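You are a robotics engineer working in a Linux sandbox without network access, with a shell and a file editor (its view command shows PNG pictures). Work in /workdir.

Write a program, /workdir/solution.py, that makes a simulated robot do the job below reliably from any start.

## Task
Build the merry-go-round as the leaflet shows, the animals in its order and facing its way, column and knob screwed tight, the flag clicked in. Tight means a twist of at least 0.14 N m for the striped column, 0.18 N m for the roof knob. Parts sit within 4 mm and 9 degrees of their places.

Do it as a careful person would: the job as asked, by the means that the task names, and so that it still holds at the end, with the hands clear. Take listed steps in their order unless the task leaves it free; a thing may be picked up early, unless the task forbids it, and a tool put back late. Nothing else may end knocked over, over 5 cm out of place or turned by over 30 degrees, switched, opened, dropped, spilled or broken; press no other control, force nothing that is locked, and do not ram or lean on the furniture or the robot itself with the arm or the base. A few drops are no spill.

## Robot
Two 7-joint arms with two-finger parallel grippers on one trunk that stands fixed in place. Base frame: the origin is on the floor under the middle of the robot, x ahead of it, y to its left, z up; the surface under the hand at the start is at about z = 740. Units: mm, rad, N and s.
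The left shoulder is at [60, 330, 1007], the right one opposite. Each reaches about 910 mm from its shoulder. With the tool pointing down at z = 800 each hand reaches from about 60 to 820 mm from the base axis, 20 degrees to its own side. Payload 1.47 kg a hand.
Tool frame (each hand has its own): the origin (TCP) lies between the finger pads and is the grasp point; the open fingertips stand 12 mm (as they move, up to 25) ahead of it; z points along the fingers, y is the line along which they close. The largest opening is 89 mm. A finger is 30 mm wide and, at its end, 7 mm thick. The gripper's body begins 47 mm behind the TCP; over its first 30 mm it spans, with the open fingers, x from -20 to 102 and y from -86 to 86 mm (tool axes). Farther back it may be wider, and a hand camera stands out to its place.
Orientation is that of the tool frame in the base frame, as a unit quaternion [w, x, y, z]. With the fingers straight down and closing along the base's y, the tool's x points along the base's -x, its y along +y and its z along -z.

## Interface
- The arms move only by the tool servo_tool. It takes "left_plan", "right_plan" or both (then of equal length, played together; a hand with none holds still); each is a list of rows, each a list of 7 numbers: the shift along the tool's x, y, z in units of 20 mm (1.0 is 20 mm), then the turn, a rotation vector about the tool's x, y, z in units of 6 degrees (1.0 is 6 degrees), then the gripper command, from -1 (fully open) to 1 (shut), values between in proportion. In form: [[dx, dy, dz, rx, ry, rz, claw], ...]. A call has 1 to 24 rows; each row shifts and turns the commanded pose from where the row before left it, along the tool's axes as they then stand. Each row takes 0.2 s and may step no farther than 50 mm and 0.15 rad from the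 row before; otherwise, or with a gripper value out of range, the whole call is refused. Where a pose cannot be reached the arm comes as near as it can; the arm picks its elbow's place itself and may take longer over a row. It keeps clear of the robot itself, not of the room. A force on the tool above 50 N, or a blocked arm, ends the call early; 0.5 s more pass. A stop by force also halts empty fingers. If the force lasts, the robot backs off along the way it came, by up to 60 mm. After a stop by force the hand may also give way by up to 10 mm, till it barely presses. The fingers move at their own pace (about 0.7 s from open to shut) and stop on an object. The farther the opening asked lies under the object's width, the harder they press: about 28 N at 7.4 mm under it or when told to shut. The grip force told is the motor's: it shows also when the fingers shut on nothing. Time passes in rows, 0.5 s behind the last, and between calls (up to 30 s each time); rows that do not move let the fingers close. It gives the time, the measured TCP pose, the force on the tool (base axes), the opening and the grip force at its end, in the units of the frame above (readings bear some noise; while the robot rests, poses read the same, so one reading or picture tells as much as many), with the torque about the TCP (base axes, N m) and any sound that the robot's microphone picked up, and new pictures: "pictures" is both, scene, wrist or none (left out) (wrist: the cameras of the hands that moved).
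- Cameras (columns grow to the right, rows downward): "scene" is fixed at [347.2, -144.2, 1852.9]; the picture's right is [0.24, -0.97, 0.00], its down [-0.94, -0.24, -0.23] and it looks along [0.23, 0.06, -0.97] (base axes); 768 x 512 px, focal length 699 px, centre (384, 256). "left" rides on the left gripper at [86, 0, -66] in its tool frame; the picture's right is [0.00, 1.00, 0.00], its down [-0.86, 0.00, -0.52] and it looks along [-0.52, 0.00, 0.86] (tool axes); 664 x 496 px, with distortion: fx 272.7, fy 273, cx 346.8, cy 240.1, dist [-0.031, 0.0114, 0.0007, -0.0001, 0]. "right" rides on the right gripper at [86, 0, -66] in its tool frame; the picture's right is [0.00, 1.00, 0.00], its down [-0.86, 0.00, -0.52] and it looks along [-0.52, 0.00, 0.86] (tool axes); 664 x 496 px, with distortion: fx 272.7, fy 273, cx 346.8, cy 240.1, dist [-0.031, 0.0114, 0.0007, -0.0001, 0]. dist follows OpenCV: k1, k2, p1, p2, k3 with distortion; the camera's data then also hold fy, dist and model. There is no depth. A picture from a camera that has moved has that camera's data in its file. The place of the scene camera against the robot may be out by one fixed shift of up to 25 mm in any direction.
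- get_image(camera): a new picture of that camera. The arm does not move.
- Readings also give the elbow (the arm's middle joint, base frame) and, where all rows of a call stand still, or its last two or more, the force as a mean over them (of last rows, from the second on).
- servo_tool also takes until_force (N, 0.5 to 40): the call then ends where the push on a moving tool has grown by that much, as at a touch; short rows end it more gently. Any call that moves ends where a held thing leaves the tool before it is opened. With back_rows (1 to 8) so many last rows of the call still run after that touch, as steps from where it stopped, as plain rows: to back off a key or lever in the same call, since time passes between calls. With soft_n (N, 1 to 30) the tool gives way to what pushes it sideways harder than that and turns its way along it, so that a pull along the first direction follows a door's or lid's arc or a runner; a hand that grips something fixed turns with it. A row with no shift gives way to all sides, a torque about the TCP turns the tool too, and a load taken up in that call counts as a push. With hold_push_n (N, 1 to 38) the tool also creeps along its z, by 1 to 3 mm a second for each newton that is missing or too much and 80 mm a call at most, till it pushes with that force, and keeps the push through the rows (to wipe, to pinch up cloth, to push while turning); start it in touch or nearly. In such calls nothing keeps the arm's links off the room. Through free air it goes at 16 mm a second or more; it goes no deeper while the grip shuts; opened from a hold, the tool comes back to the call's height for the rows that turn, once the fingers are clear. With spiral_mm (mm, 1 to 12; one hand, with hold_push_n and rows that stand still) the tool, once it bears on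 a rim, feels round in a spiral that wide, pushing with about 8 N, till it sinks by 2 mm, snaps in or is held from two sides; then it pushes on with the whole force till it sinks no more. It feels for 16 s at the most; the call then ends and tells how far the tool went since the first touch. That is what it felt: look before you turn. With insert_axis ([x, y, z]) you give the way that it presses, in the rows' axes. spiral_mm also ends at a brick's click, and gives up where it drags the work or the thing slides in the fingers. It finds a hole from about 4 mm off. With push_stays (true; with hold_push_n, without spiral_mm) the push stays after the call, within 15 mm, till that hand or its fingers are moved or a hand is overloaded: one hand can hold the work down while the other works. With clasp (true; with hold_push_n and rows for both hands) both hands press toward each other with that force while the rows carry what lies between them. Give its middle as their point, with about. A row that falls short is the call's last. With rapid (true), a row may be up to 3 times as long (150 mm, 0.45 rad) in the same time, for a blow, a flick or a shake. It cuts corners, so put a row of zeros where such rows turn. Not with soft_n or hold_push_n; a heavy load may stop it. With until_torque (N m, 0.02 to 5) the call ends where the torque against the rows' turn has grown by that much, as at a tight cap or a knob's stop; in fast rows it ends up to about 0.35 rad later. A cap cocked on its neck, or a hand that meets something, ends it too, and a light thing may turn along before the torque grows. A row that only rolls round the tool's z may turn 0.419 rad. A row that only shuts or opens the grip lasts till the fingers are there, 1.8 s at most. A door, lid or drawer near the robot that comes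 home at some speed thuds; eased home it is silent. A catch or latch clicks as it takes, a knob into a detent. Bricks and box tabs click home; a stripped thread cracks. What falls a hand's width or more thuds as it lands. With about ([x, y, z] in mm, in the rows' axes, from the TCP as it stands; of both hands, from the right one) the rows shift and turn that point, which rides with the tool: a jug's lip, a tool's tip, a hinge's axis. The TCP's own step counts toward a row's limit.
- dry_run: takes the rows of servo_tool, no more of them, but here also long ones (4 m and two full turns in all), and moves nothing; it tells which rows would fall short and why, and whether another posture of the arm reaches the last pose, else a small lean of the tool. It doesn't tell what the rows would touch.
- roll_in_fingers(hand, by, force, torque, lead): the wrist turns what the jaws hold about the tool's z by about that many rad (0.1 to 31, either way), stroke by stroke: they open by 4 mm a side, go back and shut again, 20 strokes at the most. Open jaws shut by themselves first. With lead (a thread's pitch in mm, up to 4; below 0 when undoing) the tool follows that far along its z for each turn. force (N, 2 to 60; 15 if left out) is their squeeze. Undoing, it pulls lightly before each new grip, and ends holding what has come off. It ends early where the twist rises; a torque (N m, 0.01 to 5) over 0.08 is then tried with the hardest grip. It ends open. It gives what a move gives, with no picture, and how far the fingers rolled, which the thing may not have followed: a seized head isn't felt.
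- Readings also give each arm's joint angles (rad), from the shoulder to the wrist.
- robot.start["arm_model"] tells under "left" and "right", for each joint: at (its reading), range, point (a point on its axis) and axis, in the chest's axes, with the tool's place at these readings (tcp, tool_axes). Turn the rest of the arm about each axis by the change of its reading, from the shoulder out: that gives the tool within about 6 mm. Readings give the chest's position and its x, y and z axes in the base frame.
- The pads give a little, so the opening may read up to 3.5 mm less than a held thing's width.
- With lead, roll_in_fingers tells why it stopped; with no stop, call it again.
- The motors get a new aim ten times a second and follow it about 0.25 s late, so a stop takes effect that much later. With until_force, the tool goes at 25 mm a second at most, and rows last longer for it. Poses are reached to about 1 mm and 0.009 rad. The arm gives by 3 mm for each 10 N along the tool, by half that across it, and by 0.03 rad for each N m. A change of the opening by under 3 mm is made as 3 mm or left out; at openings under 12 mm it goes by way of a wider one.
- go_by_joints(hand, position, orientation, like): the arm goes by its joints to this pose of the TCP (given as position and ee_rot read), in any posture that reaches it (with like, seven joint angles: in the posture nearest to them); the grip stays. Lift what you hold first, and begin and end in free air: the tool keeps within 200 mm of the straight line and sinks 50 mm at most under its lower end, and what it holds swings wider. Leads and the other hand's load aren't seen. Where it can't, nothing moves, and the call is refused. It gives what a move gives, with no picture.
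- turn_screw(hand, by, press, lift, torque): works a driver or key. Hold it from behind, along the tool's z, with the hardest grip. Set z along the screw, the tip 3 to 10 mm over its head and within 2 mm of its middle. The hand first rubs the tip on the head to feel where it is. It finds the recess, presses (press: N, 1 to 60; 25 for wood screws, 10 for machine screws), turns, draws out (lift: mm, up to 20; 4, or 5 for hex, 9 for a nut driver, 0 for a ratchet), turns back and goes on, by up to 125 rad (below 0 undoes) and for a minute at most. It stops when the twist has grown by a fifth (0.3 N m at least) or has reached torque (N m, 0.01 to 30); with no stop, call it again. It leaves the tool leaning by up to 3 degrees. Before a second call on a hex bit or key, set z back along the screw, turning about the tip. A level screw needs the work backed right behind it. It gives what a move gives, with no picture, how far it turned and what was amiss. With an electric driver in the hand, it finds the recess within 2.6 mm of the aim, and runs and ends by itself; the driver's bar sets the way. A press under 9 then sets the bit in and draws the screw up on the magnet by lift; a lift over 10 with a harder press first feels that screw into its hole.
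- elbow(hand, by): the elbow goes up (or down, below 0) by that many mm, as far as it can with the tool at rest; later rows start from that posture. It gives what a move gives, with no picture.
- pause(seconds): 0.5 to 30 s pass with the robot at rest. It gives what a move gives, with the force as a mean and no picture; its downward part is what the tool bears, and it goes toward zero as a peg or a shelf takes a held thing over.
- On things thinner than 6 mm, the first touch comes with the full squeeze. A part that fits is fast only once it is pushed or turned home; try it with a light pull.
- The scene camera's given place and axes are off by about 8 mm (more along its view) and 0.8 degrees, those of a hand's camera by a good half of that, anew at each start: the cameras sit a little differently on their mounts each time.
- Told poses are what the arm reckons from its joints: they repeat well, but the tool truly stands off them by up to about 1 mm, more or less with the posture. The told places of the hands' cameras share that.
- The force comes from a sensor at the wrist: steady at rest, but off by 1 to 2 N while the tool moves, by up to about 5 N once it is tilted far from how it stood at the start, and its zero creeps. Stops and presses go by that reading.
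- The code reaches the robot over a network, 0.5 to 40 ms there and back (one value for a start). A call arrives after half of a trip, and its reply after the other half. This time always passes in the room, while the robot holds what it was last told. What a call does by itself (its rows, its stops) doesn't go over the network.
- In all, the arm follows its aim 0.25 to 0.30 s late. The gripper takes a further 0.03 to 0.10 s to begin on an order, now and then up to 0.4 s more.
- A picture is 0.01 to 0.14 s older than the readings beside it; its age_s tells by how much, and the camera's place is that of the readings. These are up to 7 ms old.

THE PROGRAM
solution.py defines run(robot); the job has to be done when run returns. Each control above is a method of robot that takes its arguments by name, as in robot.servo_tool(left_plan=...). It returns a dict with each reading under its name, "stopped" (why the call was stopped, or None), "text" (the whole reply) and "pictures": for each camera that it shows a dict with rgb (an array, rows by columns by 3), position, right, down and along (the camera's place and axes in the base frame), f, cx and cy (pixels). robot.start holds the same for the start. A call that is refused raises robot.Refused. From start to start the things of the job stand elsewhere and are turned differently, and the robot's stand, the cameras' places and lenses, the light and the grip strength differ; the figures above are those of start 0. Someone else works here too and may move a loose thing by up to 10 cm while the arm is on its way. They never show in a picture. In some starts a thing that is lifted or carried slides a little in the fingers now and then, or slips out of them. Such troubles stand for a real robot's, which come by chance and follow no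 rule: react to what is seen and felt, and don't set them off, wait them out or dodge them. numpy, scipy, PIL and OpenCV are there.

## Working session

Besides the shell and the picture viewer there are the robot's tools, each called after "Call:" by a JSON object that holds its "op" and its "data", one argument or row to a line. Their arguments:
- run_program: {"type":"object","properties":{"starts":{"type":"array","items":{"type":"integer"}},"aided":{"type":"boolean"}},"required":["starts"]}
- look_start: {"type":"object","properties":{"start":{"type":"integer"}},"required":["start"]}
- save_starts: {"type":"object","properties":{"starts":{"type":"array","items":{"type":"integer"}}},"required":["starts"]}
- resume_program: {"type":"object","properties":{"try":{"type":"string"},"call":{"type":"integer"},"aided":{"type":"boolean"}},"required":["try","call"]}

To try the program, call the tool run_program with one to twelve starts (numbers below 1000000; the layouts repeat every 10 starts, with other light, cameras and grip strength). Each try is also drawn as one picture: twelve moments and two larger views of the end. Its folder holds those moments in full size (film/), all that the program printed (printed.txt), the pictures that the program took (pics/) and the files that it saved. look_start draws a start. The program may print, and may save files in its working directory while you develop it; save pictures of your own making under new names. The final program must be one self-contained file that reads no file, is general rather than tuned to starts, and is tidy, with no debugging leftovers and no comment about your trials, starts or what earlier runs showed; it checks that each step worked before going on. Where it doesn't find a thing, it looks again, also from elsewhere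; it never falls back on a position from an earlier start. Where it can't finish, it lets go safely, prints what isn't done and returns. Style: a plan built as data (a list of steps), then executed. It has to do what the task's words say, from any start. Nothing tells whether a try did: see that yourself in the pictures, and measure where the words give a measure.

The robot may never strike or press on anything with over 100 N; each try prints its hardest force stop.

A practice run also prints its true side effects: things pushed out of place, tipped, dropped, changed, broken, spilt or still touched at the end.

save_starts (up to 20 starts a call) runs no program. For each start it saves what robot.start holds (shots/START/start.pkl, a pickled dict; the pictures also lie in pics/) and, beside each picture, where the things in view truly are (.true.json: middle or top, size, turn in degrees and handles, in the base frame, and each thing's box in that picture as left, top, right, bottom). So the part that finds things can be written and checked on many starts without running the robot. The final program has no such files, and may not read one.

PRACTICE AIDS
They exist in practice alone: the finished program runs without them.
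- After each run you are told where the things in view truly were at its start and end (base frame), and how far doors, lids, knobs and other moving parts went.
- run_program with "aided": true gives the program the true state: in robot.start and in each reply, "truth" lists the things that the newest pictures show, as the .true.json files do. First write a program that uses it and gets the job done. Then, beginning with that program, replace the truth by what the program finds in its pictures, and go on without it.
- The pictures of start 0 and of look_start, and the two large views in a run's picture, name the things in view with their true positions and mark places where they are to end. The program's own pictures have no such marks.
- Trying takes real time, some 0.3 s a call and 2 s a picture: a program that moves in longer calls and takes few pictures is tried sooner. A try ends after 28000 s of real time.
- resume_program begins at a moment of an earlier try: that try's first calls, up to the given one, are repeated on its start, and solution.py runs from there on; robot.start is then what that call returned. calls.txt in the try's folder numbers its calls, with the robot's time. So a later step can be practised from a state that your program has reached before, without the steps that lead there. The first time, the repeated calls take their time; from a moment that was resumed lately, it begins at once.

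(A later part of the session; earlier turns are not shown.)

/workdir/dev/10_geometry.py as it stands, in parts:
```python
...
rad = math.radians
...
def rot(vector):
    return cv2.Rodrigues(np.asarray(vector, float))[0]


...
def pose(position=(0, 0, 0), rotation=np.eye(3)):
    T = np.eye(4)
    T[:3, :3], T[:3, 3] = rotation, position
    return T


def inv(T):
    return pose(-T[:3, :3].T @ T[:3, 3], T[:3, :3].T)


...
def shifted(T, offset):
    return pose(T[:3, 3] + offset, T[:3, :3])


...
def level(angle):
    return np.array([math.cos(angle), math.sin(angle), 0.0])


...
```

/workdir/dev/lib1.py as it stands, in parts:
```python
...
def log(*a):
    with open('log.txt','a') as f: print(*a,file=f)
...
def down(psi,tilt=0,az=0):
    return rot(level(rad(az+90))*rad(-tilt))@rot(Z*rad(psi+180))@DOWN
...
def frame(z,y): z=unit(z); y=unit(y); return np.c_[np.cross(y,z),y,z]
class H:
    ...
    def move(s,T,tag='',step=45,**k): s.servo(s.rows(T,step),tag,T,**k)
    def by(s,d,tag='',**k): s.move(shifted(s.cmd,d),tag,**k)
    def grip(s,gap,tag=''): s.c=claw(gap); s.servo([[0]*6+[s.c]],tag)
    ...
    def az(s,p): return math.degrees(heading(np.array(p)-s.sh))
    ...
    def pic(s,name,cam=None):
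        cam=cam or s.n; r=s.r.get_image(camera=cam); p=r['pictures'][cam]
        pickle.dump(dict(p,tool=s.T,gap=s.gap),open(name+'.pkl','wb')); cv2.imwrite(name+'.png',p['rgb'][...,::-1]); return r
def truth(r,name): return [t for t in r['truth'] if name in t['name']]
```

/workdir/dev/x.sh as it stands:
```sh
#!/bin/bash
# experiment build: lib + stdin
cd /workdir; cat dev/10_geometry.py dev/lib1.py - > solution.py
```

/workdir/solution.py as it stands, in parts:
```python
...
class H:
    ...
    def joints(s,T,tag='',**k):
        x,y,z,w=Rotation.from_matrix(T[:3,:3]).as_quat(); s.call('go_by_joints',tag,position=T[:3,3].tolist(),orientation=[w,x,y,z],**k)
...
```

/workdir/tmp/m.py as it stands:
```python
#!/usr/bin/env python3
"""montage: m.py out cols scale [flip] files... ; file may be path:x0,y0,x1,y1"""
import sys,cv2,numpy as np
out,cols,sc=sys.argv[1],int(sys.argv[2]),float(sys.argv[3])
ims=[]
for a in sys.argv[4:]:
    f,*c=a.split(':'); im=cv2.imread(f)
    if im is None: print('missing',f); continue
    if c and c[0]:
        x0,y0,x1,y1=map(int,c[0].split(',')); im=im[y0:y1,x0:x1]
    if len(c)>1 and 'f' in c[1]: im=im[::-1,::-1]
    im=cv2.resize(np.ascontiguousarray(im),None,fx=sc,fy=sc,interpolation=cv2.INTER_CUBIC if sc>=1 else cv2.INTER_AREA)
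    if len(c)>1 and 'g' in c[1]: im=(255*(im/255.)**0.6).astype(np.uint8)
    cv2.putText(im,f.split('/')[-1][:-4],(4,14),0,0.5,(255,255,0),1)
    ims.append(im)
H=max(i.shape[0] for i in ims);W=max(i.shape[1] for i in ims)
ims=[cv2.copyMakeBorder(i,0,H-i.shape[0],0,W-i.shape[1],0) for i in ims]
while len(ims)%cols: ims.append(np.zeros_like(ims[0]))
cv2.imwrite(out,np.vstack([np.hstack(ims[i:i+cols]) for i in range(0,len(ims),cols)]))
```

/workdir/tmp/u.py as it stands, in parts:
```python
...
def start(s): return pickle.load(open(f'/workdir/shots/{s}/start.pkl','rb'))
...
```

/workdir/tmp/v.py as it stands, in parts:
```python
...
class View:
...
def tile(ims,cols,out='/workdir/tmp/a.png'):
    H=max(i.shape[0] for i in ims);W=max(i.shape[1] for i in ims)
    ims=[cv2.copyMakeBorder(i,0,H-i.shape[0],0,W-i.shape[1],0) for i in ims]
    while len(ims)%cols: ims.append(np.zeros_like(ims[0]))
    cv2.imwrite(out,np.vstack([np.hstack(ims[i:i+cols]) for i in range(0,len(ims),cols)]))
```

```bash
cd /workdir; cat runs/019_start2/log.txt | cut -c1-350 | sed 's/\.0\b//g'; tail -1 runs/019_start2/calls.txt;  cd runs/019_start2; ../../tmp/m.py /workdir/tmp/a.png 3 1.2 {k3,f0,f1}.png:130,60,560,400
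```

```text
roll r t 591.5 [590.3, -40.8, 989.5]  F [-0.1, -0.3, 0.2] M [0.03, -0.02, 0] gap 44.8 0.2 fingers rolled: 15.708 strokes: 6
    ('knob', [590, -40, 972], -101, 0, [959, 985]) ('column', [590, -40, 891], -155, 0, [815, 968]) ('base', [590, -40, 783], -94, 0, [740, 826])
roll r t 633.5 [590.1, -40.7, 989.5]  F [0.1, -0.4, 0.3] M [0.05, 0, 0] gap 44.8 0.1 fingers rolled: 3.194 strokes: 5 stopped: the twist at the wrist rose to the torque asked for
    ('knob', [590, -40, 972], 58, 0, [959, 985]) ('column', [590, -40, 891], -155, 0, [815, 968]) ('base', [590, -40, 783], -94, 0, [740, 826])
rest r t 636.2 [590.1, -40.7, 989.6]  F [0, -0.4, 0.6] M [0.08, 0.01, -0.02] gap 30 28.4
twist r t 637.8 [590.1, -40.7, 989.5]  F [-0.2, -0.7, 0.3] M [0.05, -0.09, 0.28] gap 30 28.4
    ('knob', [590, -40, 972], 58, 0, [959, 985]) ('column', [590, -40, 891], -155, 0, [815, 968]) ('base', [590, -40, 783], -95, 0, [740, 826])
twist r t 639.4 [590.2, -40.7, 989.5]  F [-0.2, -0.6, 0.1] M [0.08, -0.09, 0.22] gap 30 27.9
    ('knob', [590, -40, 972], 58, 0, [959, 985]) ('column', [590, -40, 891], -155, 0, [815, 968]) ('base', [590, -40, 783], -95, 0, [740, 826])
twist r t 641.1 [590.3, -40.6, 989.5]  F [-0.4, -0.2, 0.4] M [0, -0.11, 0.2] gap 30 27.1
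    ('knob', [590, -40, 972], 58, 0, [959, 985]) ('column', [590, -40, 891], -155, 0, [815, 968]) ('base', [590, -40, 783], -95, 0, [740, 826])
[{'name': 'peg flag', 'centre': [610, -253, 745], 'size': [42, 16, 61], 'yaw': -82, 'tilt': 92, 'foot_top_z': [733, 757]}]
 r t 652.4 [624.2, -193.4, 853.7] ('err', [14.2, 6.6, 63.7], [106, -34, 20]) F [0.3, -0.2, 1.7] M [0.05, -0.01, -0.01] gap 49.7 0 stops so far: 1, the hardest at 62 N stopped in row 2 (right hand): the force on the tool passed its limit at 62 N (the readings are from after the stop)
240 652.4 s get_image
```

View /workdir/tmp/a.png

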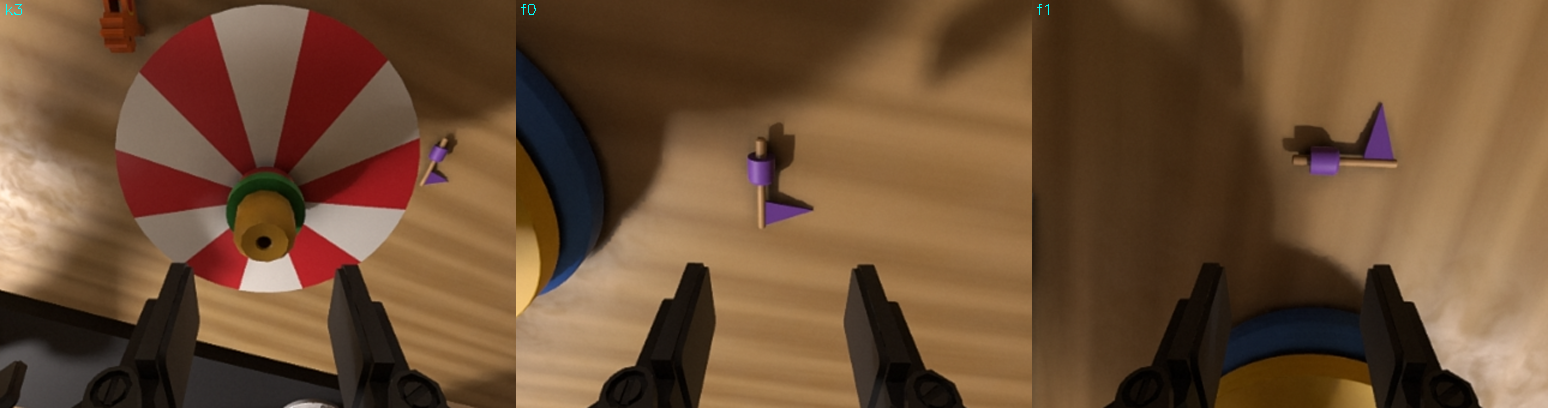

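```bash
cd /workdir; grep get_image runs/019_start2/calls.txt | tail -3
dev/x.sh <<'E'
def run(robot):
    L,R=H(robot,'left'),H(robot,'right')
    def tr(r,*n): log('   ',*[(k,t['centre'],t['yaw'],t['tilt'],t['foot_top_z']) for k in n for t in truth(r,k)])
    a=level(rad(-172)); p=level(rad(-82)); foot=np.array([610,-253,748.5])-a*30.5-p*13
    F=pose(foot,np.c_[p,np.cross(a,p),a]); t=rad(40)
    R0=frame(-a*math.sin(t)-Z*math.cos(t),np.cross(Z,a)); 
    if R0[2,0]<0: R0=R0@rot(Z*math.pi)
    corner=foot+a*21; corner[2]=741.5
    G=pose(corner-R0@[-15,0,24],R0)
    R.grip(32); R.move(shifted(G,Z*60)); R.move(G,'down',step=10); R.pic('f1'); R.grip(0,'grip'); R.by(Z*60); tr(R.pic('f2'),'flag')
    hold=inv(G)@F; az=rad(R.az([590,-40,0]))
    S=pose([590.2,-40.4,985+5],rot(Z*(az-math.pi/2)))
    P=S@inv(hold); log(P[:3,2],P[:3,0]); R.move(pose([500,-280,1050],P[:3,:3])); R.move(shifted(P,Z*30)); R.move(P,'over'); tr(R.pic('f3'),'flag'); L.pic('f4')
    R.by(-Z*20,'touch',until_force=3); tr(L.pic('f5'),'flag')
    for f in (8,15,25,36):
        R.by(-Z*15,'push',until_force=f); tr(L.pic('f6'),'flag')
        if 'click' in R.last['text']: break
    R.by(Z*3,'pull',until_force=3); tr(L.pic('f7'),'flag')
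E
```

```text
232 643.1 s get_image
236 647.3 s get_image
240 652.4 s get_image
```

Call:
{"op": "resume_program", "data": {
  "try": "019_start2",
  "call": 236,
  "aided": true
}}

```text
start 2: the program ran to its end; ended at 667 s after 24 calls; force stops 0; side effects: merry flag is still touched; picture: runs/020_start2/film.png
truly, at the start (base frame, mm): merry-go-round base middle [590.0, -30.0, 783.0], turned -90.0 degrees; bearing ring middle [397.0, -479.0, 744.0], turned -77.0 degrees; round platform middle [441.0, 199.0, 756.0], turned 76.0 degrees; square pole middle [737.0, 344.0, 805.0], turned -86.0 degrees; wooden pony middle [339.0, 419.0, 773.0], turned 170.0 degrees; square pole middle [741.0, 290.0, 805.0], turned -86.0 degrees; wooden elephant middle [455.0, 372.0, 770.0], turned -151.0 degrees; square pole middle [745.0, 235.0, 805.0], turned -86.0 degrees; wooden rabbit middle [624.0, 416.0, 774.0], turned -179.0 degrees; square pole middle [748.0, 180.0, 805.0], turned -86.0 degrees; wooden lion middle [642.0, 118.0, 768.0], turned -161.0 degrees; striped roof middle [455.0, -274.0, 763.0], turned -113.0 degrees; crown ring middle [496.0, -504.0, 744.0], turned -100.0 degrees; striped column middle [720.0, -510.0, 756.0], turned 16.0 degrees; roof knob middle [758.0, -280.0, 753.0], turned 30.0 degrees; peg flag middle [610.0, -253.0, 745.0], turned -82.0 degrees
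truly, at the end (base frame, mm): merry-go-round base middle [590.0, -40.0, 783.0], turned -95.0 degrees; round platform middle [591.0, -41.0, 796.0], turned 41.0 degrees; square pole middle [737.0, 344.0, 805.0], turned -86.0 degrees; wooden pony middle [339.0, 419.0, 773.0], turned 170.0 degrees; square pole middle [741.0, 290.0, 805.0], turned -86.0 degrees; square pole middle [745.0, 235.0, 805.0], turned -86.0 degrees; wooden rabbit middle [548.0, 9.0, 843.0], turned -138.0 degrees; square pole middle [547.0, 9.0, 840.0], turned -48.0 degrees; wooden lion middle [642.0, 118.0, 768.0], turned -161.0 degrees; striped roof middle [590.0, -41.0, 928.0], turned -83.0 degrees; crown ring middle [590.0, -41.0, 955.0], turned -70.0 degrees; roof knob middle [590.0, -40.0, 972.0], turned 58.0 degrees; peg flag middle [502.0, -262.0, 977.0], turned -70.0 degrees; pole holder middle [745.0, 235.0, 751.0], turned -86.0 degrees
```

```bash
cd /workdir; cat runs/020_start2/log.txt | cut -c1-350 | sed 's/\.0\b//g';  cd runs/020_start2; ../../tmp/m.py /workdir/tmp/a.png 4 1.5 {f1,f2,f3}.png:220,170,470,420 {f4,f5,f6,f7}.png:220,0,470,200
```

```text
down r t 651.8 [614.2, -240, 768.8] ('err', [0.5, -0.6, -0.7], [-3, 0, 2]) F [-0.1, -1.2, 1.7] M [0.1, 0.14, 0.12] gap 31.6 0
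grip r t 653.1 [614.2, -240, 769.1]  F [0.1, -0.8, 2.3] M [0.1, 0.15, 0.11] gap 15.7 28.1
    ('flag', [609, -253, 805], -82, 92, [793, 817])
[-0.67202187 -0.36771008 -0.64278761] [ 0.5638933   0.30854539 -0.76604444]
 r t 658.3 [516.6, -241.6, 1048.1] ('err', [-92, -211.3, 3.2], [-5, -2, 4]) F [-0.2, 0.6, -0.4] M [-0.11, -0.01, 0.07] gap 15.7 27.1 right hand out of reach, approached as far as the arm can: row 2 (row 2: the arm is stretched; short by 37 mm and 0 rad)
over r t 659.5 [516.4, -239.8, 1047.5] ('err', [-92.2, -209.5, 32.6], [-5, -2, 4]) F [-0.5, 0.8, -0.6] M [-0.12, -0.01, 0.09] gap 15.7 28.1 right hand out of reach, approached as far as the arm can: row 1 (row 1: the arm is stretched; short by 37 mm and 0 rad)
    ('flag', [502, -262, 1054], -70, 2, [1023, 1085])
touch r t 661 [516.7, -240.1, 1027.2] ('err', [0.3, -0.3, -0.3], [0, 2, -5]) F [-0.8, 0.2, -0.2] M [-0.05, -0.08, 0.06] gap 15.7 27.9
    ('flag', [502, -263, 1034], -70, 2, [1003, 1065])
push r t 662.2 [515.8, -240.2, 1013] ('err', [-0.9, -0.1, 0.8], [0, -2, 3]) F [-0.5, 0.7, -0.4] M [-0.09, -0.04, 0.09] gap 15.7 27.9
    ('flag', [501, -263, 1019], -70, 2, [988, 1050])
push r t 663.5 [515.9, -240, 997.8] ('err', [0.1, 0.2, -0.2], [0, 0, 0]) F [-0.3, 0.6, -0.3] M [-0.09, -0.03, 0.07] gap 15.7 27.8
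    ('flag', [501, -263, 1004], -70, 2, [973, 1035])
push r t 664.7 [515.4, -240.1, 982.6] ('err', [-0.5, -0.1, -0.2], [0, 0, 0]) F [-0.2, 0.7, -0.1] M [-0.08, -0.04, 0.06] gap 15.7 28.6
    ('flag', [501, -263, 989], -70, 2, [958, 1020])
push r t 666 [515.9, -238.7, 967.3] ('err', [0.5, 1.4, -0.3], [2, 0, -1]) F [-0.3, 0.3, -0.6] M [-0.08, 0.01, 0.04] gap 15.7 28.1
    ('flag', [501, -261, 974], -70, 2, [943, 1005])
pull r t 666.8 [516.7, -239.3, 970.9] ('err', [0.8, -0.6, 0.6], [-2, 0, 1]) F [-0.3, 0.3, -0.7] M [-0.08, 0, 0.03] gap 15.7 28.3
    ('flag', [502, -262, 977], -70, 2, [946, 1008])
```

View /workdir/tmp/a.png

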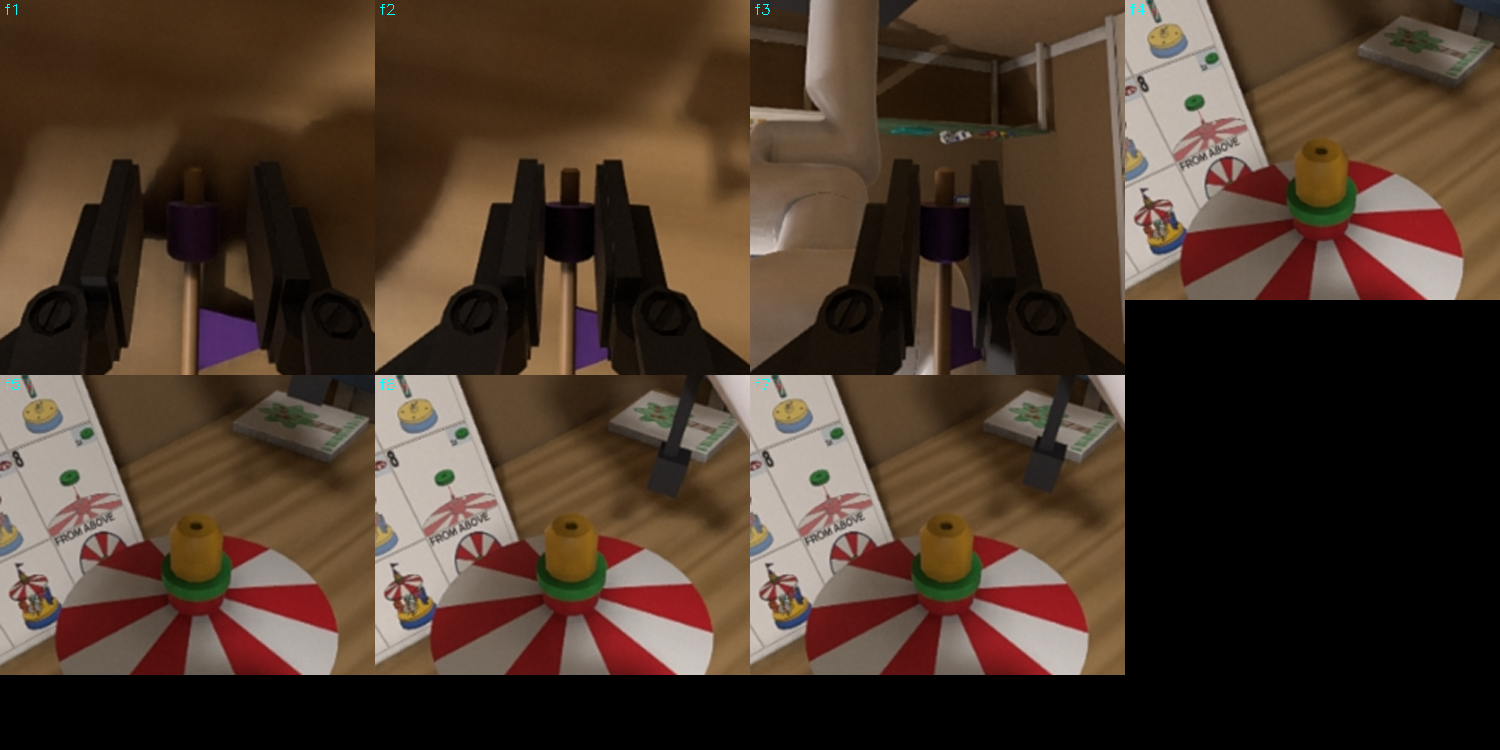

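```bash
cd /workdir
python3 - <<'E'
s=open('/workdir/solution.py').read()
s=s.replace("rot(Z*(az-math.pi/2)))","rot(Z*(az+math.pi/2+0.6)))").replace("R.move(pose([500,-280,1050],P[:3,:3]));","R.move(shifted(G,Z*200)); R.joints(pose([520,-220,1050],P[:3,:3]),'j'); log(R.last['right_joint angles']);")
open('/workdir/solution.py','w').write(s)
E
```

```text
(no output)
```

Call:
{"op": "resume_program", "data": {
  "try": "019_start2",
  "call": 236,
  "aided": true
}}

```text
start 2: the program ran to its end; ended at 669 s after 25 calls; force stops 0; side effects: merry knob is still touched; merry flag is still touched; picture: runs/021_start2/film.png
truly, at the start (base frame, mm): merry-go-round base middle [590.0, -30.0, 783.0], turned -90.0 degrees; bearing ring middle [397.0, -479.0, 744.0], turned -77.0 degrees; round platform middle [441.0, 199.0, 756.0], turned 76.0 degrees; square pole middle [737.0, 344.0, 805.0], turned -86.0 degrees; wooden pony middle [339.0, 419.0, 773.0], turned 170.0 degrees; square pole middle [741.0, 290.0, 805.0], turned -86.0 degrees; wooden elephant middle [455.0, 372.0, 770.0], turned -151.0 degrees; square pole middle [745.0, 235.0, 805.0], turned -86.0 degrees; wooden rabbit middle [624.0, 416.0, 774.0], turned -179.0 degrees; square pole middle [748.0, 180.0, 805.0], turned -86.0 degrees; wooden lion middle [642.0, 118.0, 768.0], turned -161.0 degrees; striped roof middle [455.0, -274.0, 763.0], turned -113.0 degrees; crown ring middle [496.0, -504.0, 744.0], turned -100.0 degrees; striped column middle [720.0, -510.0, 756.0], turned 16.0 degrees; roof knob middle [758.0, -280.0, 753.0], turned 30.0 degrees; peg flag middle [610.0, -253.0, 745.0], turned -82.0 degrees
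truly, at the end (base frame, mm): merry-go-round base middle [590.0, -40.0, 783.0], turned -94.0 degrees; round platform middle [591.0, -41.0, 797.0], turned 41.0 degrees; square pole middle [737.0, 344.0, 805.0], turned -86.0 degrees; wooden pony middle [339.0, 419.0, 773.0], turned 170.0 degrees; square pole middle [741.0, 290.0, 805.0], turned -86.0 degrees; wooden elephant middle [455.0, 372.0, 770.0], turned -151.0 degrees; square pole middle [745.0, 235.0, 805.0], turned -86.0 degrees; wooden rabbit middle [548.0, 9.0, 843.0], turned -138.0 degrees; square pole middle [547.0, 9.0, 840.0], turned -48.0 degrees; wooden lion middle [642.0, 118.0, 768.0], turned -161.0 degrees; striped roof middle [591.0, -41.0, 928.0], turned -83.0 degrees; crown ring middle [591.0, -41.0, 955.0], turned -70.0 degrees; roof knob middle [591.0, -40.0, 972.0], turned 58.0 degrees; peg flag middle [581.0, -33.0, 1014.0], turned 144.0 degrees; merry-go-round leaflet middle [920.0, 15.0, 873.0], turned -96.0 degrees; pole holder middle [745.0, 235.0, 751.0], turned -86.0 degrees
```

```bash
cd /workdir; cat runs/021_start2/log.txt | cut -c1-350 | sed 's/\.0\b//g' | tail -n +4;  cd runs/021_start2; ../../tmp/m.py /workdir/tmp/a.png 5 1.2 f3.png:220,170,470,420 {f4,f5,f6,f7}.png:220,0,470,250
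```

```text
[ 0.34701885  0.68293631 -0.64278761] [-0.29118339 -0.57305161 -0.76604444]
j r t 659.1 [520, -219.7, 1049.6]  F [-0.3, -1.6, -0.5] M [0.18, -0.07, 0.07] gap 15.7 28
[-0.932, -0.386, 0.744, 2.29, 1.222, 1.22, 1.321]
over r t 662 [582, -60.5, 1016.4] ('err', [1.3, -1.4, 1.5], [0, -5, 1]) F [-0.6, -1.6, 0.1] M [0.12, -0.07, 0.03] gap 15.7 27.3
    ('flag', [581, -33, 1022], 144, 2, [991, 1053])
touch r t 663.4 [582.2, -60.4, 1008.5] ('err', [1.5, -1.3, 13.6], [0, -4, -1]) F [-1.3, -1.8, 0.6] M [0.15, -0.02, 0.08] gap 15.7 28.3 stopped in row 1 (right hand): the force on the tool changed by as much as was asked
    ('flag', [581, -33, 1014], 144, 2, [984, 1045])
push r t 664.5 [582.3, -60.3, 1008.5] ('err', [0.1, 0.1, 15], [0, 0, 0]) F [-1.6, -2, 0.7] M [0.17, -0.06, 0.07] gap 15.7 28.2 stopped in row 1 (right hand): the force on the tool changed by as much as was asked
    ('flag', [581, -33, 1015], 144, 2, [984, 1045])
push r t 665.8 [582.3, -60.3, 1008.4] ('err', [0, 0, 14.9], [4, -7, 5]) F [-2, -2.4, 0.6] M [0.19, -0.03, 0.08] gap 15.7 27.6 stopped in row 1 (right hand): the force on the tool changed by as much as was asked
    ('flag', [581, -33, 1015], 144, 2, [984, 1045])
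push r t 667.2 [582.6, -60.3, 1008.9] ('err', [0.3, 0, 15.5], [-4, 6, -1]) F [-1.4, -2.8, 2.5] M [0.15, -0.01, 0.09] gap 15.7 28.2 stopped in row 1 (right hand): the force on the tool changed by as much as was asked
    ('flag', [582, -33, 1015], 144, 2, [984, 1046])
push r t 668.4 [582.8, -59.4, 1008] ('err', [0.2, 0.9, 14.1], [13, -13, 0]) F [-10.5, -7.2, 28.6] M [0.42, 0.02, 0.29] gap 15.7 27.6
    ('flag', [582, -32, 1014], 144, 1, [983, 1045])
pull r t 669.3 [582.1, -59.8, 1007.7] ('err', [-0.7, -0.4, -3.3], [-1, 3, -2]) F [-9.2, -5.8, 22.7] M [0.36, -0.02, 0.25] gap 15.7 28
    ('flag', [581, -33, 1014], 144, 1, [983, 1045])
```

View /workdir/tmp/a.png

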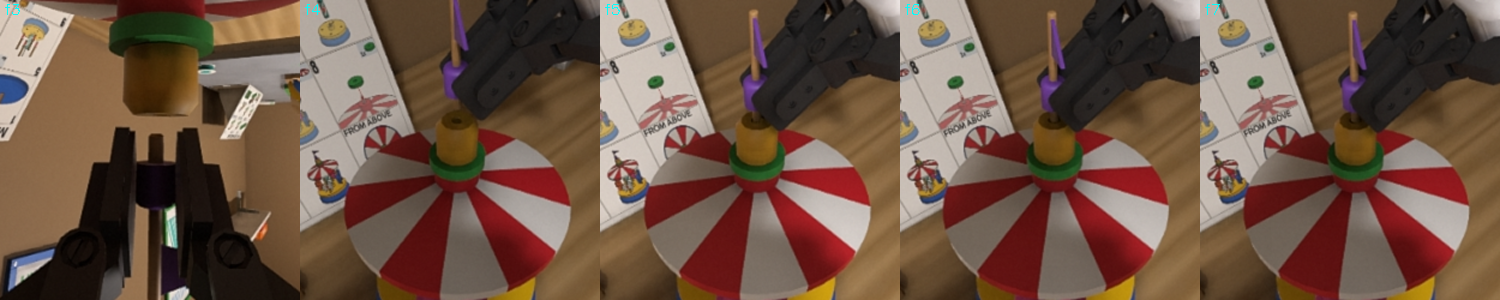

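```bash
cd /workdir
dev/x.sh <<'E'
def run(robot):
    L,R=H(robot,'left'),H(robot,'right')
    def tr(r,*n): log('   ',*[(k,t['centre'],t['yaw'],t['tilt'],t['foot_top_z']) for k in n for t in truth(r,k)])
    a=level(rad(-172)); p=level(rad(-82)); foot=np.array([610,-253,748.5])-a*30.5-p*13
    F=pose(foot,np.c_[p,np.cross(a,p),a])
    G=pose(foot+a*27.5+Z*(766.5-748.5),frame(-Z,np.cross(a,Z)))
    R.grip(32); R.by(Z*150); R.move(pose([450,-350,1000],down(8)))
    R.joints(pose([450,-350,1000],G[:3,:3]),'j'); log(R.last['right_joint angles'])
    import time
    for rows in ([[0,0,1,0,0,0,0]],[[0,0,1,0,0,0,0],[-20,0,0,0,0,0,0],[20,0,0,0,0,0,0]],[[0,0,0,0,0,40,0]],[[0,0,0,0,0,-40,0]]):
        t=time.time(); r=robot.dry_run(right_plan=rows); log(time.time()-t,{k:v for k,v in r.items() if not k.startswith(('left','right','chest'))})
    R.move(pose([560,-330,880],G[:3,:3])); R.move(shifted(G,Z*60)); R.move(G,'down',step=10); R.pic('f1'); R.grip(0,'grip'); R.by(Z*60); tr(R.pic('f2'),'flag')
    hold=inv(G)@F; az=rad(R.az([590,-40,0]))
    S=pose([590.2,-40.4,985+5],rot(Z*(az+math.pi/2)))
    P=S@inv(hold); log(P[:3,2],P[:3,0]); R.move(pose([480,-330,1080],G[:3,:3])); R.joints(pose([500,-200,1080],P[:3,:3]),'j'); log(R.last['right_joint angles'])
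    R.move(shifted(P,Z*30)); R.move(P,'over'); tr(R.pic('f3'),'flag'); L.pic('f4')
    R.by(-Z*20,'touch',until_force=3); tr(L.pic('f5'),'flag')
    for f in (8,15,25,36):
        R.by(-Z*15,'push',until_force=f); tr(L.pic('f6'),'flag')
        if 'click' in R.last['text']: log(R.last['text'],list(R.last)); break
    R.by(Z*3,'pull',until_force=3); tr(L.pic('f7'),'flag')
E
```

```text
(no output)
```

Call:
{"op": "resume_program", "data": {
  "try": "019_start2",
  "call": 236,
  "aided": true
}}

```text
start 2: the program ran to its end; ended at 677 s after 33 calls; force stops 0; side effects: merry flag is still touched; picture: runs/022_start2/film.png
truly, at the start (base frame, mm): merry-go-round base middle [590.0, -30.0, 783.0], turned -90.0 degrees; bearing ring middle [397.0, -479.0, 744.0], turned -77.0 degrees; round platform middle [441.0, 199.0, 756.0], turned 76.0 degrees; square pole middle [737.0, 344.0, 805.0], turned -86.0 degrees; wooden pony middle [339.0, 419.0, 773.0], turned 170.0 degrees; square pole middle [741.0, 290.0, 805.0], turned -86.0 degrees; wooden elephant middle [455.0, 372.0, 770.0], turned -151.0 degrees; square pole middle [745.0, 235.0, 805.0], turned -86.0 degrees; wooden rabbit middle [624.0, 416.0, 774.0], turned -179.0 degrees; square pole middle [748.0, 180.0, 805.0], turned -86.0 degrees; wooden lion middle [642.0, 118.0, 768.0], turned -161.0 degrees; striped roof middle [455.0, -274.0, 763.0], turned -113.0 degrees; crown ring middle [496.0, -504.0, 744.0], turned -100.0 degrees; striped column middle [720.0, -510.0, 756.0], turned 16.0 degrees; roof knob middle [758.0, -280.0, 753.0], turned 30.0 degrees; peg flag middle [610.0, -253.0, 745.0], turned -82.0 degrees
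truly, at the end (base frame, mm): merry-go-round base middle [590.0, -40.0, 783.0], turned -95.0 degrees; round platform middle [591.0, -41.0, 796.0], turned 41.0 degrees; square pole middle [737.0, 344.0, 805.0], turned -86.0 degrees; wooden pony middle [339.0, 419.0, 773.0], turned 170.0 degrees; square pole middle [741.0, 290.0, 805.0], turned -86.0 degrees; wooden elephant middle [455.0, 372.0, 770.0], turned -151.0 degrees; square pole middle [745.0, 235.0, 805.0], turned -86.0 degrees; wooden rabbit middle [548.0, 9.0, 843.0], turned -138.0 degrees; square pole middle [547.0, 9.0, 840.0], turned -48.0 degrees; wooden lion middle [642.0, 118.0, 768.0], turned -161.0 degrees; striped roof middle [590.0, -41.0, 928.0], turned -83.0 degrees; crown ring middle [590.0, -41.0, 955.0], turned -70.0 degrees; roof knob middle [590.0, -40.0, 971.0], turned 58.0 degrees; peg flag middle [585.0, -25.0, 1015.0], turned 109.0 degrees; merry-go-round leaflet middle [920.0, 15.0, 873.0], turned -96.0 degrees; pole holder middle [745.0, 235.0, 751.0], turned -86.0 degrees
```

```bash
cd /workdir; cat runs/022_start2/log.txt | cut -c1-650 | sed 's/\.0\b//g' ;  cd runs/022_start2; ../../tmp/m.py /workdir/tmp/a.png 5 1.2 f3.png:220,170,470,420 {f4,f5,f6,f7}.png:220,0,470,250
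```

```text
j r t 654.8 [449.7, -349.7, 999.7]  F [-0.6, -0.2, 0.3] M [0.02, -0.1, 0] gap 31.6 0
[-1.714, -1.175, 1.058, 2.143, 0.953, 1.745, 2.126]
0.14029502868652344 {'stopped': None, 'text': 'every row is in reach', 'every row is in reach': '', 'truth': [{'name': 'merry-go-round base', 'centre': [590, -40, 783], 'size': [200, 200, 87], 'yaw': -95, 'tilt': 0, 'foot_top_z': [740, 826]}, {'name': 'round platform', 'centre': [591, -41, 796], 'size': [182, 182, 33], 'yaw': 41, 'tilt': 0, 'foot_top_z': [780, 813]}, {'name': 'square pole', 'centre': [737, 344, 805], 'size': [18, 18, 114], 'yaw': -86, 'tilt': 0, 'foot_top_z': [748, 862]}, {'name': 'wooden pony', 'centre': [339, 419, 773], 'size': [74, 20, 66], 'yaw': 170, 'ti
0.5775272846221924 {'stopped': None, 'text': 'right hand would fall short: row 2, 3 (row 2: the arm is stretched; short by 102 mm and 0 rad; another posture of the arm reaches the last pose)', 'truth': [{'name': 'merry-go-round base', 'centre': [590, -40, 783], 'size': [200, 200, 87], 'yaw': -95, 'tilt': 0, 'foot_top_z': [740, 826]}, {'name': 'round platform', 'centre': [591, -41, 796], 'size': [182, 182, 33], 'yaw': 41, 'tilt': 0, 'foot_top_z': [780, 813]}, {'name': 'square pole', 'centre': [737, 344, 805], 'size': [18, 18, 114], 'yaw': -86, 'tilt': 0, 'foot_top_z': [748, 862]}, {'nam
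0.5298972129821777 {'stopped': None, 'text': 'right hand would fall short: row 1 (row 1: joint 2, 7 at its end (1 is at the shoulder); short by 0 mm and 2.915 rad; another posture of the arm reaches the last pose)', 'truth': [{'name': 'merry-go-round base', 'centre': [590, -40, 783], 'size': [200, 200, 87], 'yaw': -95, 'tilt': 0, 'foot_top_z': [740, 826]}, {'name': 'round platform', 'centre': [591, -41, 796], 'size': [182, 182, 33], 'yaw': 41, 'tilt': 0, 'foot_top_z': [780, 813]}, {'name': 'square pole', 'centre': [737, 344, 805], 'size': [18, 18, 114], 'yaw': -86, 'tilt': 0, 'foot_top_z': [
0.11736583709716797 {'stopped': None, 'text': 'every row is in reach', 'every row is in reach': '', 'truth': [{'name': 'merry-go-round base', 'centre': [590, -40, 783], 'size': [200, 200, 87], 'yaw': -95, 'tilt': 0, 'foot_top_z': [740, 826]}, {'name': 'round platform', 'centre': [591, -41, 796], 'size': [182, 182, 33], 'yaw': 41, 'tilt': 0, 'foot_top_z': [780, 813]}, {'name': 'square pole', 'centre': [737, 344, 805], 'size': [18, 18, 114], 'yaw': -86, 'tilt': 0, 'foot_top_z': [748, 862]}, {'name': 'wooden pony', 'centre': [339, 419, 773], 'size': [74, 20, 66], 'yaw': 170, 'ti
down r t 659.5 [611.9, -241.1, 766.9] ('err', [0.7, -1.4, 0.4], [-2, -2, -2]) F [-0.7, -0.4, 0.2] M [0.04, -0.13, 0.01] gap 31.6 0
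grip r t 660.8 [611.6, -241, 766.7]  F [-0.8, -0.2, 0.3] M [0.01, -0.14, 0.01] gap 15.7 27.6
    ('flag', [609, -254, 805], -83, 92, [793, 817])
[0.87726224 0.48001142 0.        ] [ 6.05837711e-17 -1.10722064e-16  1.00000000e+00]
j r t 669.4 [499.9, -200.4, 1079.3]  F [0.3, -2.4, 2.6] M [-0.22, 0.32, 0.34] gap 15.7 28.2
[-0.698, -0.88, 0.853, 2.824, 2.597, 1.009, -2.128]
over r t 671.8 [574.6, -48.4, 1033.4] ('err', [0.2, 0.6, 15.9], [0, 0, 2]) F [0.3, -3.2, 2.4] M [-0.2, 0.29, 0.44] gap 15.7 28.2 right hand out of reach, approached as far as the arm can: row 1 (row 1: joint 5 at its end (1 is at the shoulder); short by 15 mm and 0 rad)
    ('flag', [587, -28, 1036], 110, 2, [1005, 1067])
touch r t 672.7 [575.1, -49.1, 1030.4] ('err', [0.5, -0.7, 17], [0, 0, 0]) F [0.3, -2.8, 2.6] M [-0.22, 0.32, 0.4] gap 15.7 28.1 right hand out of reach, approached as far as the arm can: row 1 (row 1: joint 5 at its end (1 is at the shoulder); short by 17 mm and 0 rad)
    ('flag', [588, -28, 1033], 110, 2, [1002, 1064])
push r t 673.7 [574, -47.4, 1021.9] ('err', [-1.1, 1.7, 6.5], [-8, 18, 0]) F [0.3, -3.1, 2.3] M [-0.18, 0.29, 0.44] gap 15.7 28 right hand out of reach, approached as far as the arm can: row 1 (row 1: joint 5 at its end (1 is at the shoulder); short by 7 mm and 0.017 rad)
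    ('flag', [587, -27, 1025], 110, 4, [994, 1056])
push r t 674.6 [574, -47.4, 1014.9] ('err', [0, 0, 8], [-6, 7, -1]) F [0.3, -2.8, 2.3] M [-0.17, 0.28, 0.4] gap 15.7 28.3 right hand out of reach, approached as far as the arm can: row 1 (row 1: joint 5 at its end (1 is at the shoulder); short by 8 mm and 0.017 rad)
    ('flag', [587, -27, 1017], 110, 4, [986, 1048])
push r t 675.5 [573.2, -46.2, 1012.8] ('err', [-0.8, 1.2, 12.9], [-1, 3, 0]) F [0.8, -2.6, 9.3] M [-0.1, 0.13, 0.34] gap 15.7 28 right hand out of reach, approached as far as the arm can: row 1 (row 1: joint 5 at its end (1 is at the shoulder); short by 8 mm and 0.017 rad)
    ('flag', [586, -25, 1015], 110, 4, [984, 1046])
push r t 676.5 [572.7, -46, 1012.4] ('err', [-0.5, 0.2, 14.6], [9, -9, -13]) F [1.9, -4.1, 20.9] M [-0.01, -0.09, 0.39] gap 15.7 28.2 right hand out of reach, approached as far as the arm can: row 1 (row 1: joint 5 at its end (1 is at the shoulder); short by 8 mm and 0.017 rad)
    ('flag', [585, -25, 1015], 109, 3, [984, 1046])
pull r t 677.3 [572.9, -46, 1012.5] ('err', [0.2, 0, -2.9], [-5, 8, 0]) F [2.2, -4, 16.9] M [-0.04, -0.01, 0.41] gap 15.7 27.9
    ('flag', [585, -25, 1015], 109, 3, [984, 1046])
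```

View /workdir/tmp/a.png

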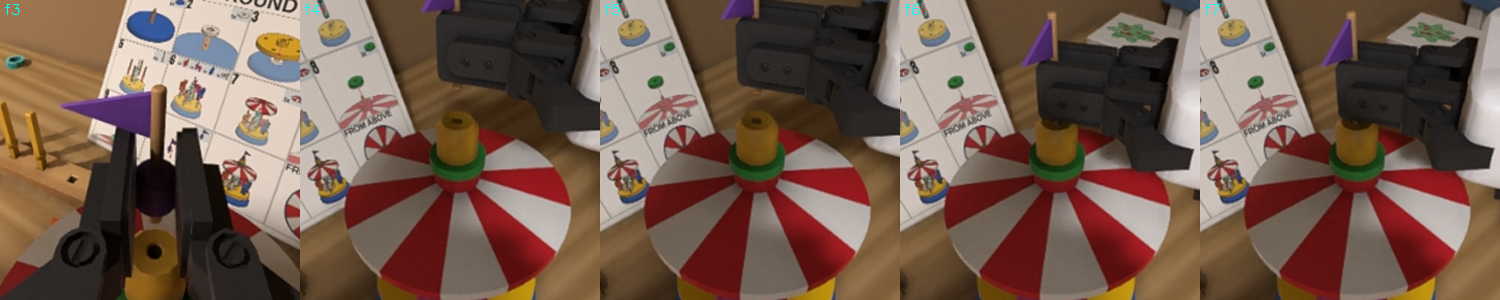

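```bash
cd /workdir
python3 - <<'E'
import pickle,numpy as np
s=pickle.load(open('shots/2/start.pkl','rb'))
for k in ('left','right'):
    m=s['arm_model'][k]; print(k,{a:b for a,b in m.items() if a!='joints'} if isinstance(m,dict) else '')
    for j in m['joints']: print(j)
print([k for k in s]); print(s['chest position'],s['chest axes'])
for i in range(10):
    s=pickle.load(open(f'shots/{i}/start.pkl','rb')); print(s['chest position'],s['left_position'],s['right_position'],s['left_joint angles'],s['right_joint angles'])
E
```

```text
left {'at': [0.69482, -0.24976, -0.24243, 2.03348, -0.06126, 1.35211, -2.66774], 'range': [[-3.05433, 3.05433], [-2.02458, 2.05949], [-3.05433, 3.05433], [-0.05236, 3.15905], [-3.05433, 3.05433], [-1.65806, 3.10669], [-3.05433, 3.05433]], 'point': [[60.0, 330.0, 0.0], [60.0, 330.0, 0.0], [4.4, 376.4, 283.9], [50.4, 354.4, 296.5], [365.1, 198.7, 297.4], [365.1, 198.7, 297.4], [432.7, 164.1, 200.4]], 'axis': [[0.0, 0.0, -1.0], [0.6403, 0.7681, 0.0], [0.1899, -0.1583, -0.969], [0.4429, 0.8946, -0.0594], [-0.8689, 0.4446, 0.2177], [0.4556, 0.8902, 0.0004], [0.0006, -0.0007, 1.0]], 'slides': [False, False, False, False, False, False, False], 'tcp': [432.6, 164.3, 50.6], 'tool_axes': [[-1.0, -0.0009, 0.0006], [-0.0009, 1.0, 0.0007], [-0.0006, 0.0007, -1.0]]}Traceback (most recent call last):
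  File "<stdin>", line 5, in <module>
KeyError: 'joints'
```

```bash
cd /workdir; ls runs/005_start1 runs/006_start5 runs/007_start5 | tr '\n' ' '; cat > tmp/s1.py <<'E'
import sys; sys.path.insert(0,'/workdir/tmp')
from v import *
ims=[]
for s in (1,3,4,6,7,9):
    for n in ('sl','sr'):
        v=View(f'/workdir/runs/005_start{s}/{n}.pkl'); ims.append(v.rgb[:380,:,::-1].copy())
print(v.p['position'],v.p['right'],v.p['along'],v.p.keys())
ims=[cv2.resize(i,None,fx=.75,fy=.75,interpolation=cv2.INTER_AREA) for i in ims]
tile(ims,4)
E
python3 tmp/s1.py
```

```text
runs/005_start1: calls.txt film film.png leaf.pkl leaf.png pics printed.txt scene.pkl scene.png sl.pkl sl.png solution.py sr.pkl sr.png  runs/006_start5: cal_left0.pkl cal_left0.png cal_left1.pkl cal_left1.png cal_left2.pkl cal_left2.png cal_left3.pkl cal_left3.png cal_left4.pkl cal_left4.png cal_left5.pkl cal_left5.png cal_right0.pkl cal_right0.png cal_right1.pkl cal_right1.png cal_right2.pkl cal_right2.png cal_right3.pkl cal_right3.png cal_right4.pkl cal_right4.png cal_right5.pkl cal_right5.png calls.txt film film.png g_front_20.pkl g_front_20.png g_front_open.pkl g_front_open.png g_front_shut.pkl g_front_shut.png g_side.pkl g_side.png g_side_shut.pkl g_side_shut.png g_side_shut2.pkl g_side_shut2.png h_bot_elephant.pkl h_bot_elephant.png h_bot_lion.pkl h_bot_lion.png h_bot_pole.pkl h_bot_pole.png h_bot_pony.pkl h_bot_pony.png h_bot_rabbit.pkl h_bot_rabbit.png h_far_elephant.pkl h_far_elephant.png h_far_lion.pkl h_far_lion.png h_far_pole.pkl h_far_pole.png h_far_pony.pkl h_far_pony.png h_far_rabbit.pkl h_far_rabbit.png h_front_elephant.pkl h_front_elephant.png h_front_lion.pkl h_front_lion.png h_front_pole.pkl h_front_pole.png h_front_pony.pkl h_front_pony.png h_front_rabbit.pkl h_front_rabbit.png h_side_elephant.pkl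 h_side_elephant.png h_side_lion.pkl h_side_lion.png h_side_pole.pkl h_side_pole.png h_side_pony.pkl h_side_pony.png h_side_rabbit.pkl h_side_rabbit.png log.txt m.npy none.pkl none.png own_20.pkl own_20.png own_elephant.pkl own_elephant.png own_lion.pkl own_lion.png own_pole.pkl own_pole.png own_pony.pkl own_pony.png own_rabbit.pkl own_rabbit.png own_shut.pkl own_shut.png pics printed.txt side_elephant.pkl side_elephant.png side_lion.pkl side_lion.png side_pony.pkl side_pony.png side_rabbit.pkl side_rabbit.png solution.py top_elephant.pkl top_elephant.png top_lion.pkl top_lion.png top_pony.pkl top_pony.png top_rabbit.pkl top_rabbit.png  runs/007_start5: base0.pkl base0.png base1.pkl base1.png base2.pkl base2.png base3.pkl base3.png base_side.pkl base_side.png base_side2.pkl base_side2.png calls.txt film film.png h_bot_bearing.pkl h_bot_bearing.png h_bot_crown.pkl h_bot_crown.png h_bot_knob.pkl h_bot_knob.png h_bot_plat.pkl h_bot_plat.png h_bot_roof.pkl h_bot_roof.png h_side100_knob.pkl h_side100_knob.png h_side110_bearing.pkl h_side110_bearing.png h_side110_crown.pkl h_side110_crown.png h_side200_plat.pkl h_side200_plat.png h_side210_roof.pkl h_side210_roof.png log.txt own_bearing.pkl own_bearing.png own_crown.pkl own_crown.png own_knob.pkl own_knob.png own_plat.pkl own_plat.png own_roof.pkl own_roof.png pics printed.txt scene.pkl scene.png solution.py top_col.pkl top_col.png top_flag.pkl top_flag.png [ 507.7 -299.8 1170.8] [ 0.0053 -1.      0.0031] [-0.1926 -0.0041 -0.9813] dict_keys(['position', 'right', 'down', 'along', 'f', 'cx', 'cy', 'fy', 'dist', 'model', 'age_s', 'rgb'])
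```

View /workdir/tmp/a.png

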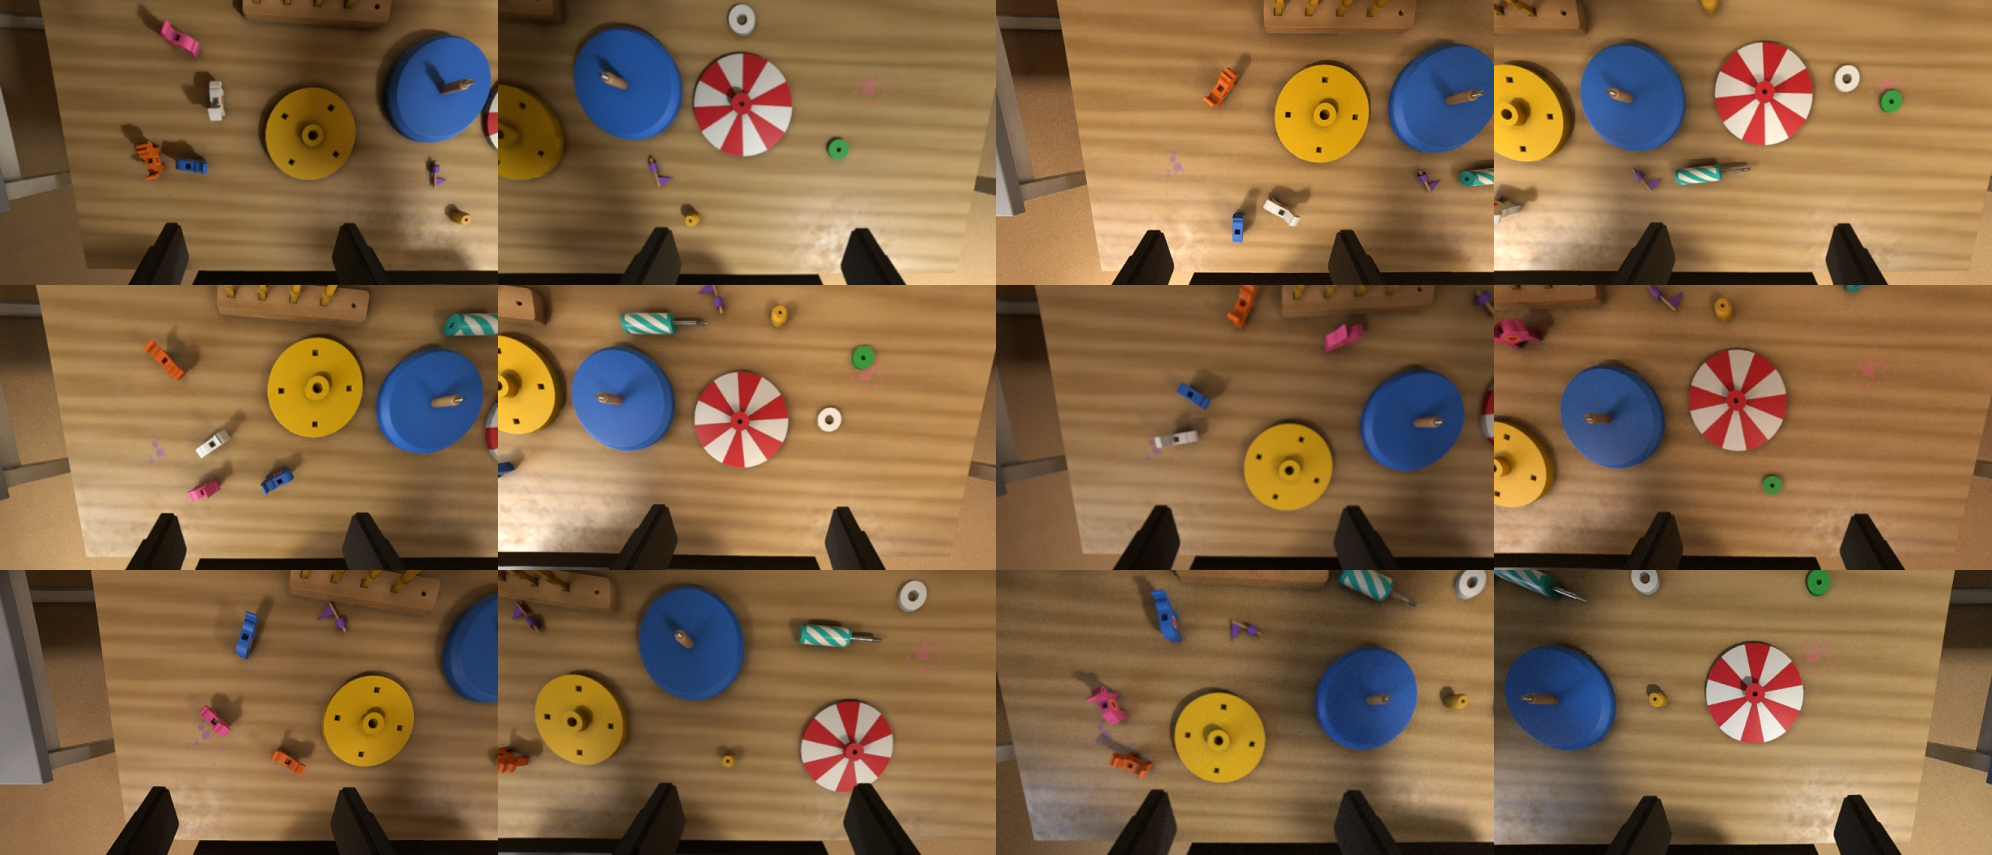

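```bash
cd /workdir
python3 - <<'E'
import json,glob
seen={}
for f in glob.glob('/workdir/shots/*/pics/*.true.json'):
    d=json.load(open(f)); d=d if isinstance(d,list) else d.get('things',d)
    for t in d: seen.setdefault(t['name'],set()).add(tuple(t['size']))
print(seen)
E
grep -h -o "'name': 'pole holder[^}]*" runs/*/log.txt | head -2; grep -h -o "'name': 'merry-go-round leaf[^}]*" runs/*/log.txt | head -2
cd runs/006_start5; ../../tmp/m.py /workdir/tmp/a.png 3 1.0 g_front_20.png g_front_open.png g_front_shut.png g_side.png g_side_shut.png own_20.png
```

```text
{'merry-go-round base': {(200.0, 200.0, 87.0)}, 'bearing ring': {(48.0, 48.0, 8.0)}, 'round platform': {(182.0, 182.0, 33.0)}, 'square pole': {(18.0, 18.0, 114.0)}, 'wooden pony': {(74.0, 20.0, 66.0)}, 'wooden elephant': {(65.0, 20.0, 61.0)}, 'wooden rabbit': {(67.0, 20.0, 67.0)}, 'wooden lion': {(72.0, 20.0, 57.0)}, 'striped roof': {(192.0, 192.0, 46.0)}, 'crown ring': {(42.0, 42.0, 8.0)}, 'striped column': {(32.0, 32.0, 153.0)}, 'roof knob': {(30.0, 30.0, 26.0)}, 'peg flag': {(42.0, 16.0, 61.0)}}
'name': 'pole holder', 'centre': [745.0, 235.0, 751.0], 'size': [270.0, 50.0, 22.0], 'yaw': -86.0, 'tilt': 0, 'foot_top_z': [740.0, 762.0]
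'name': 'pole holder', 'centre': [745.0, 235.0, 751.0], 'size': [270.0, 50.0, 22.0], 'yaw': -86.0, 'tilt': 0, 'foot_top_z': [740.0, 762.0]
```

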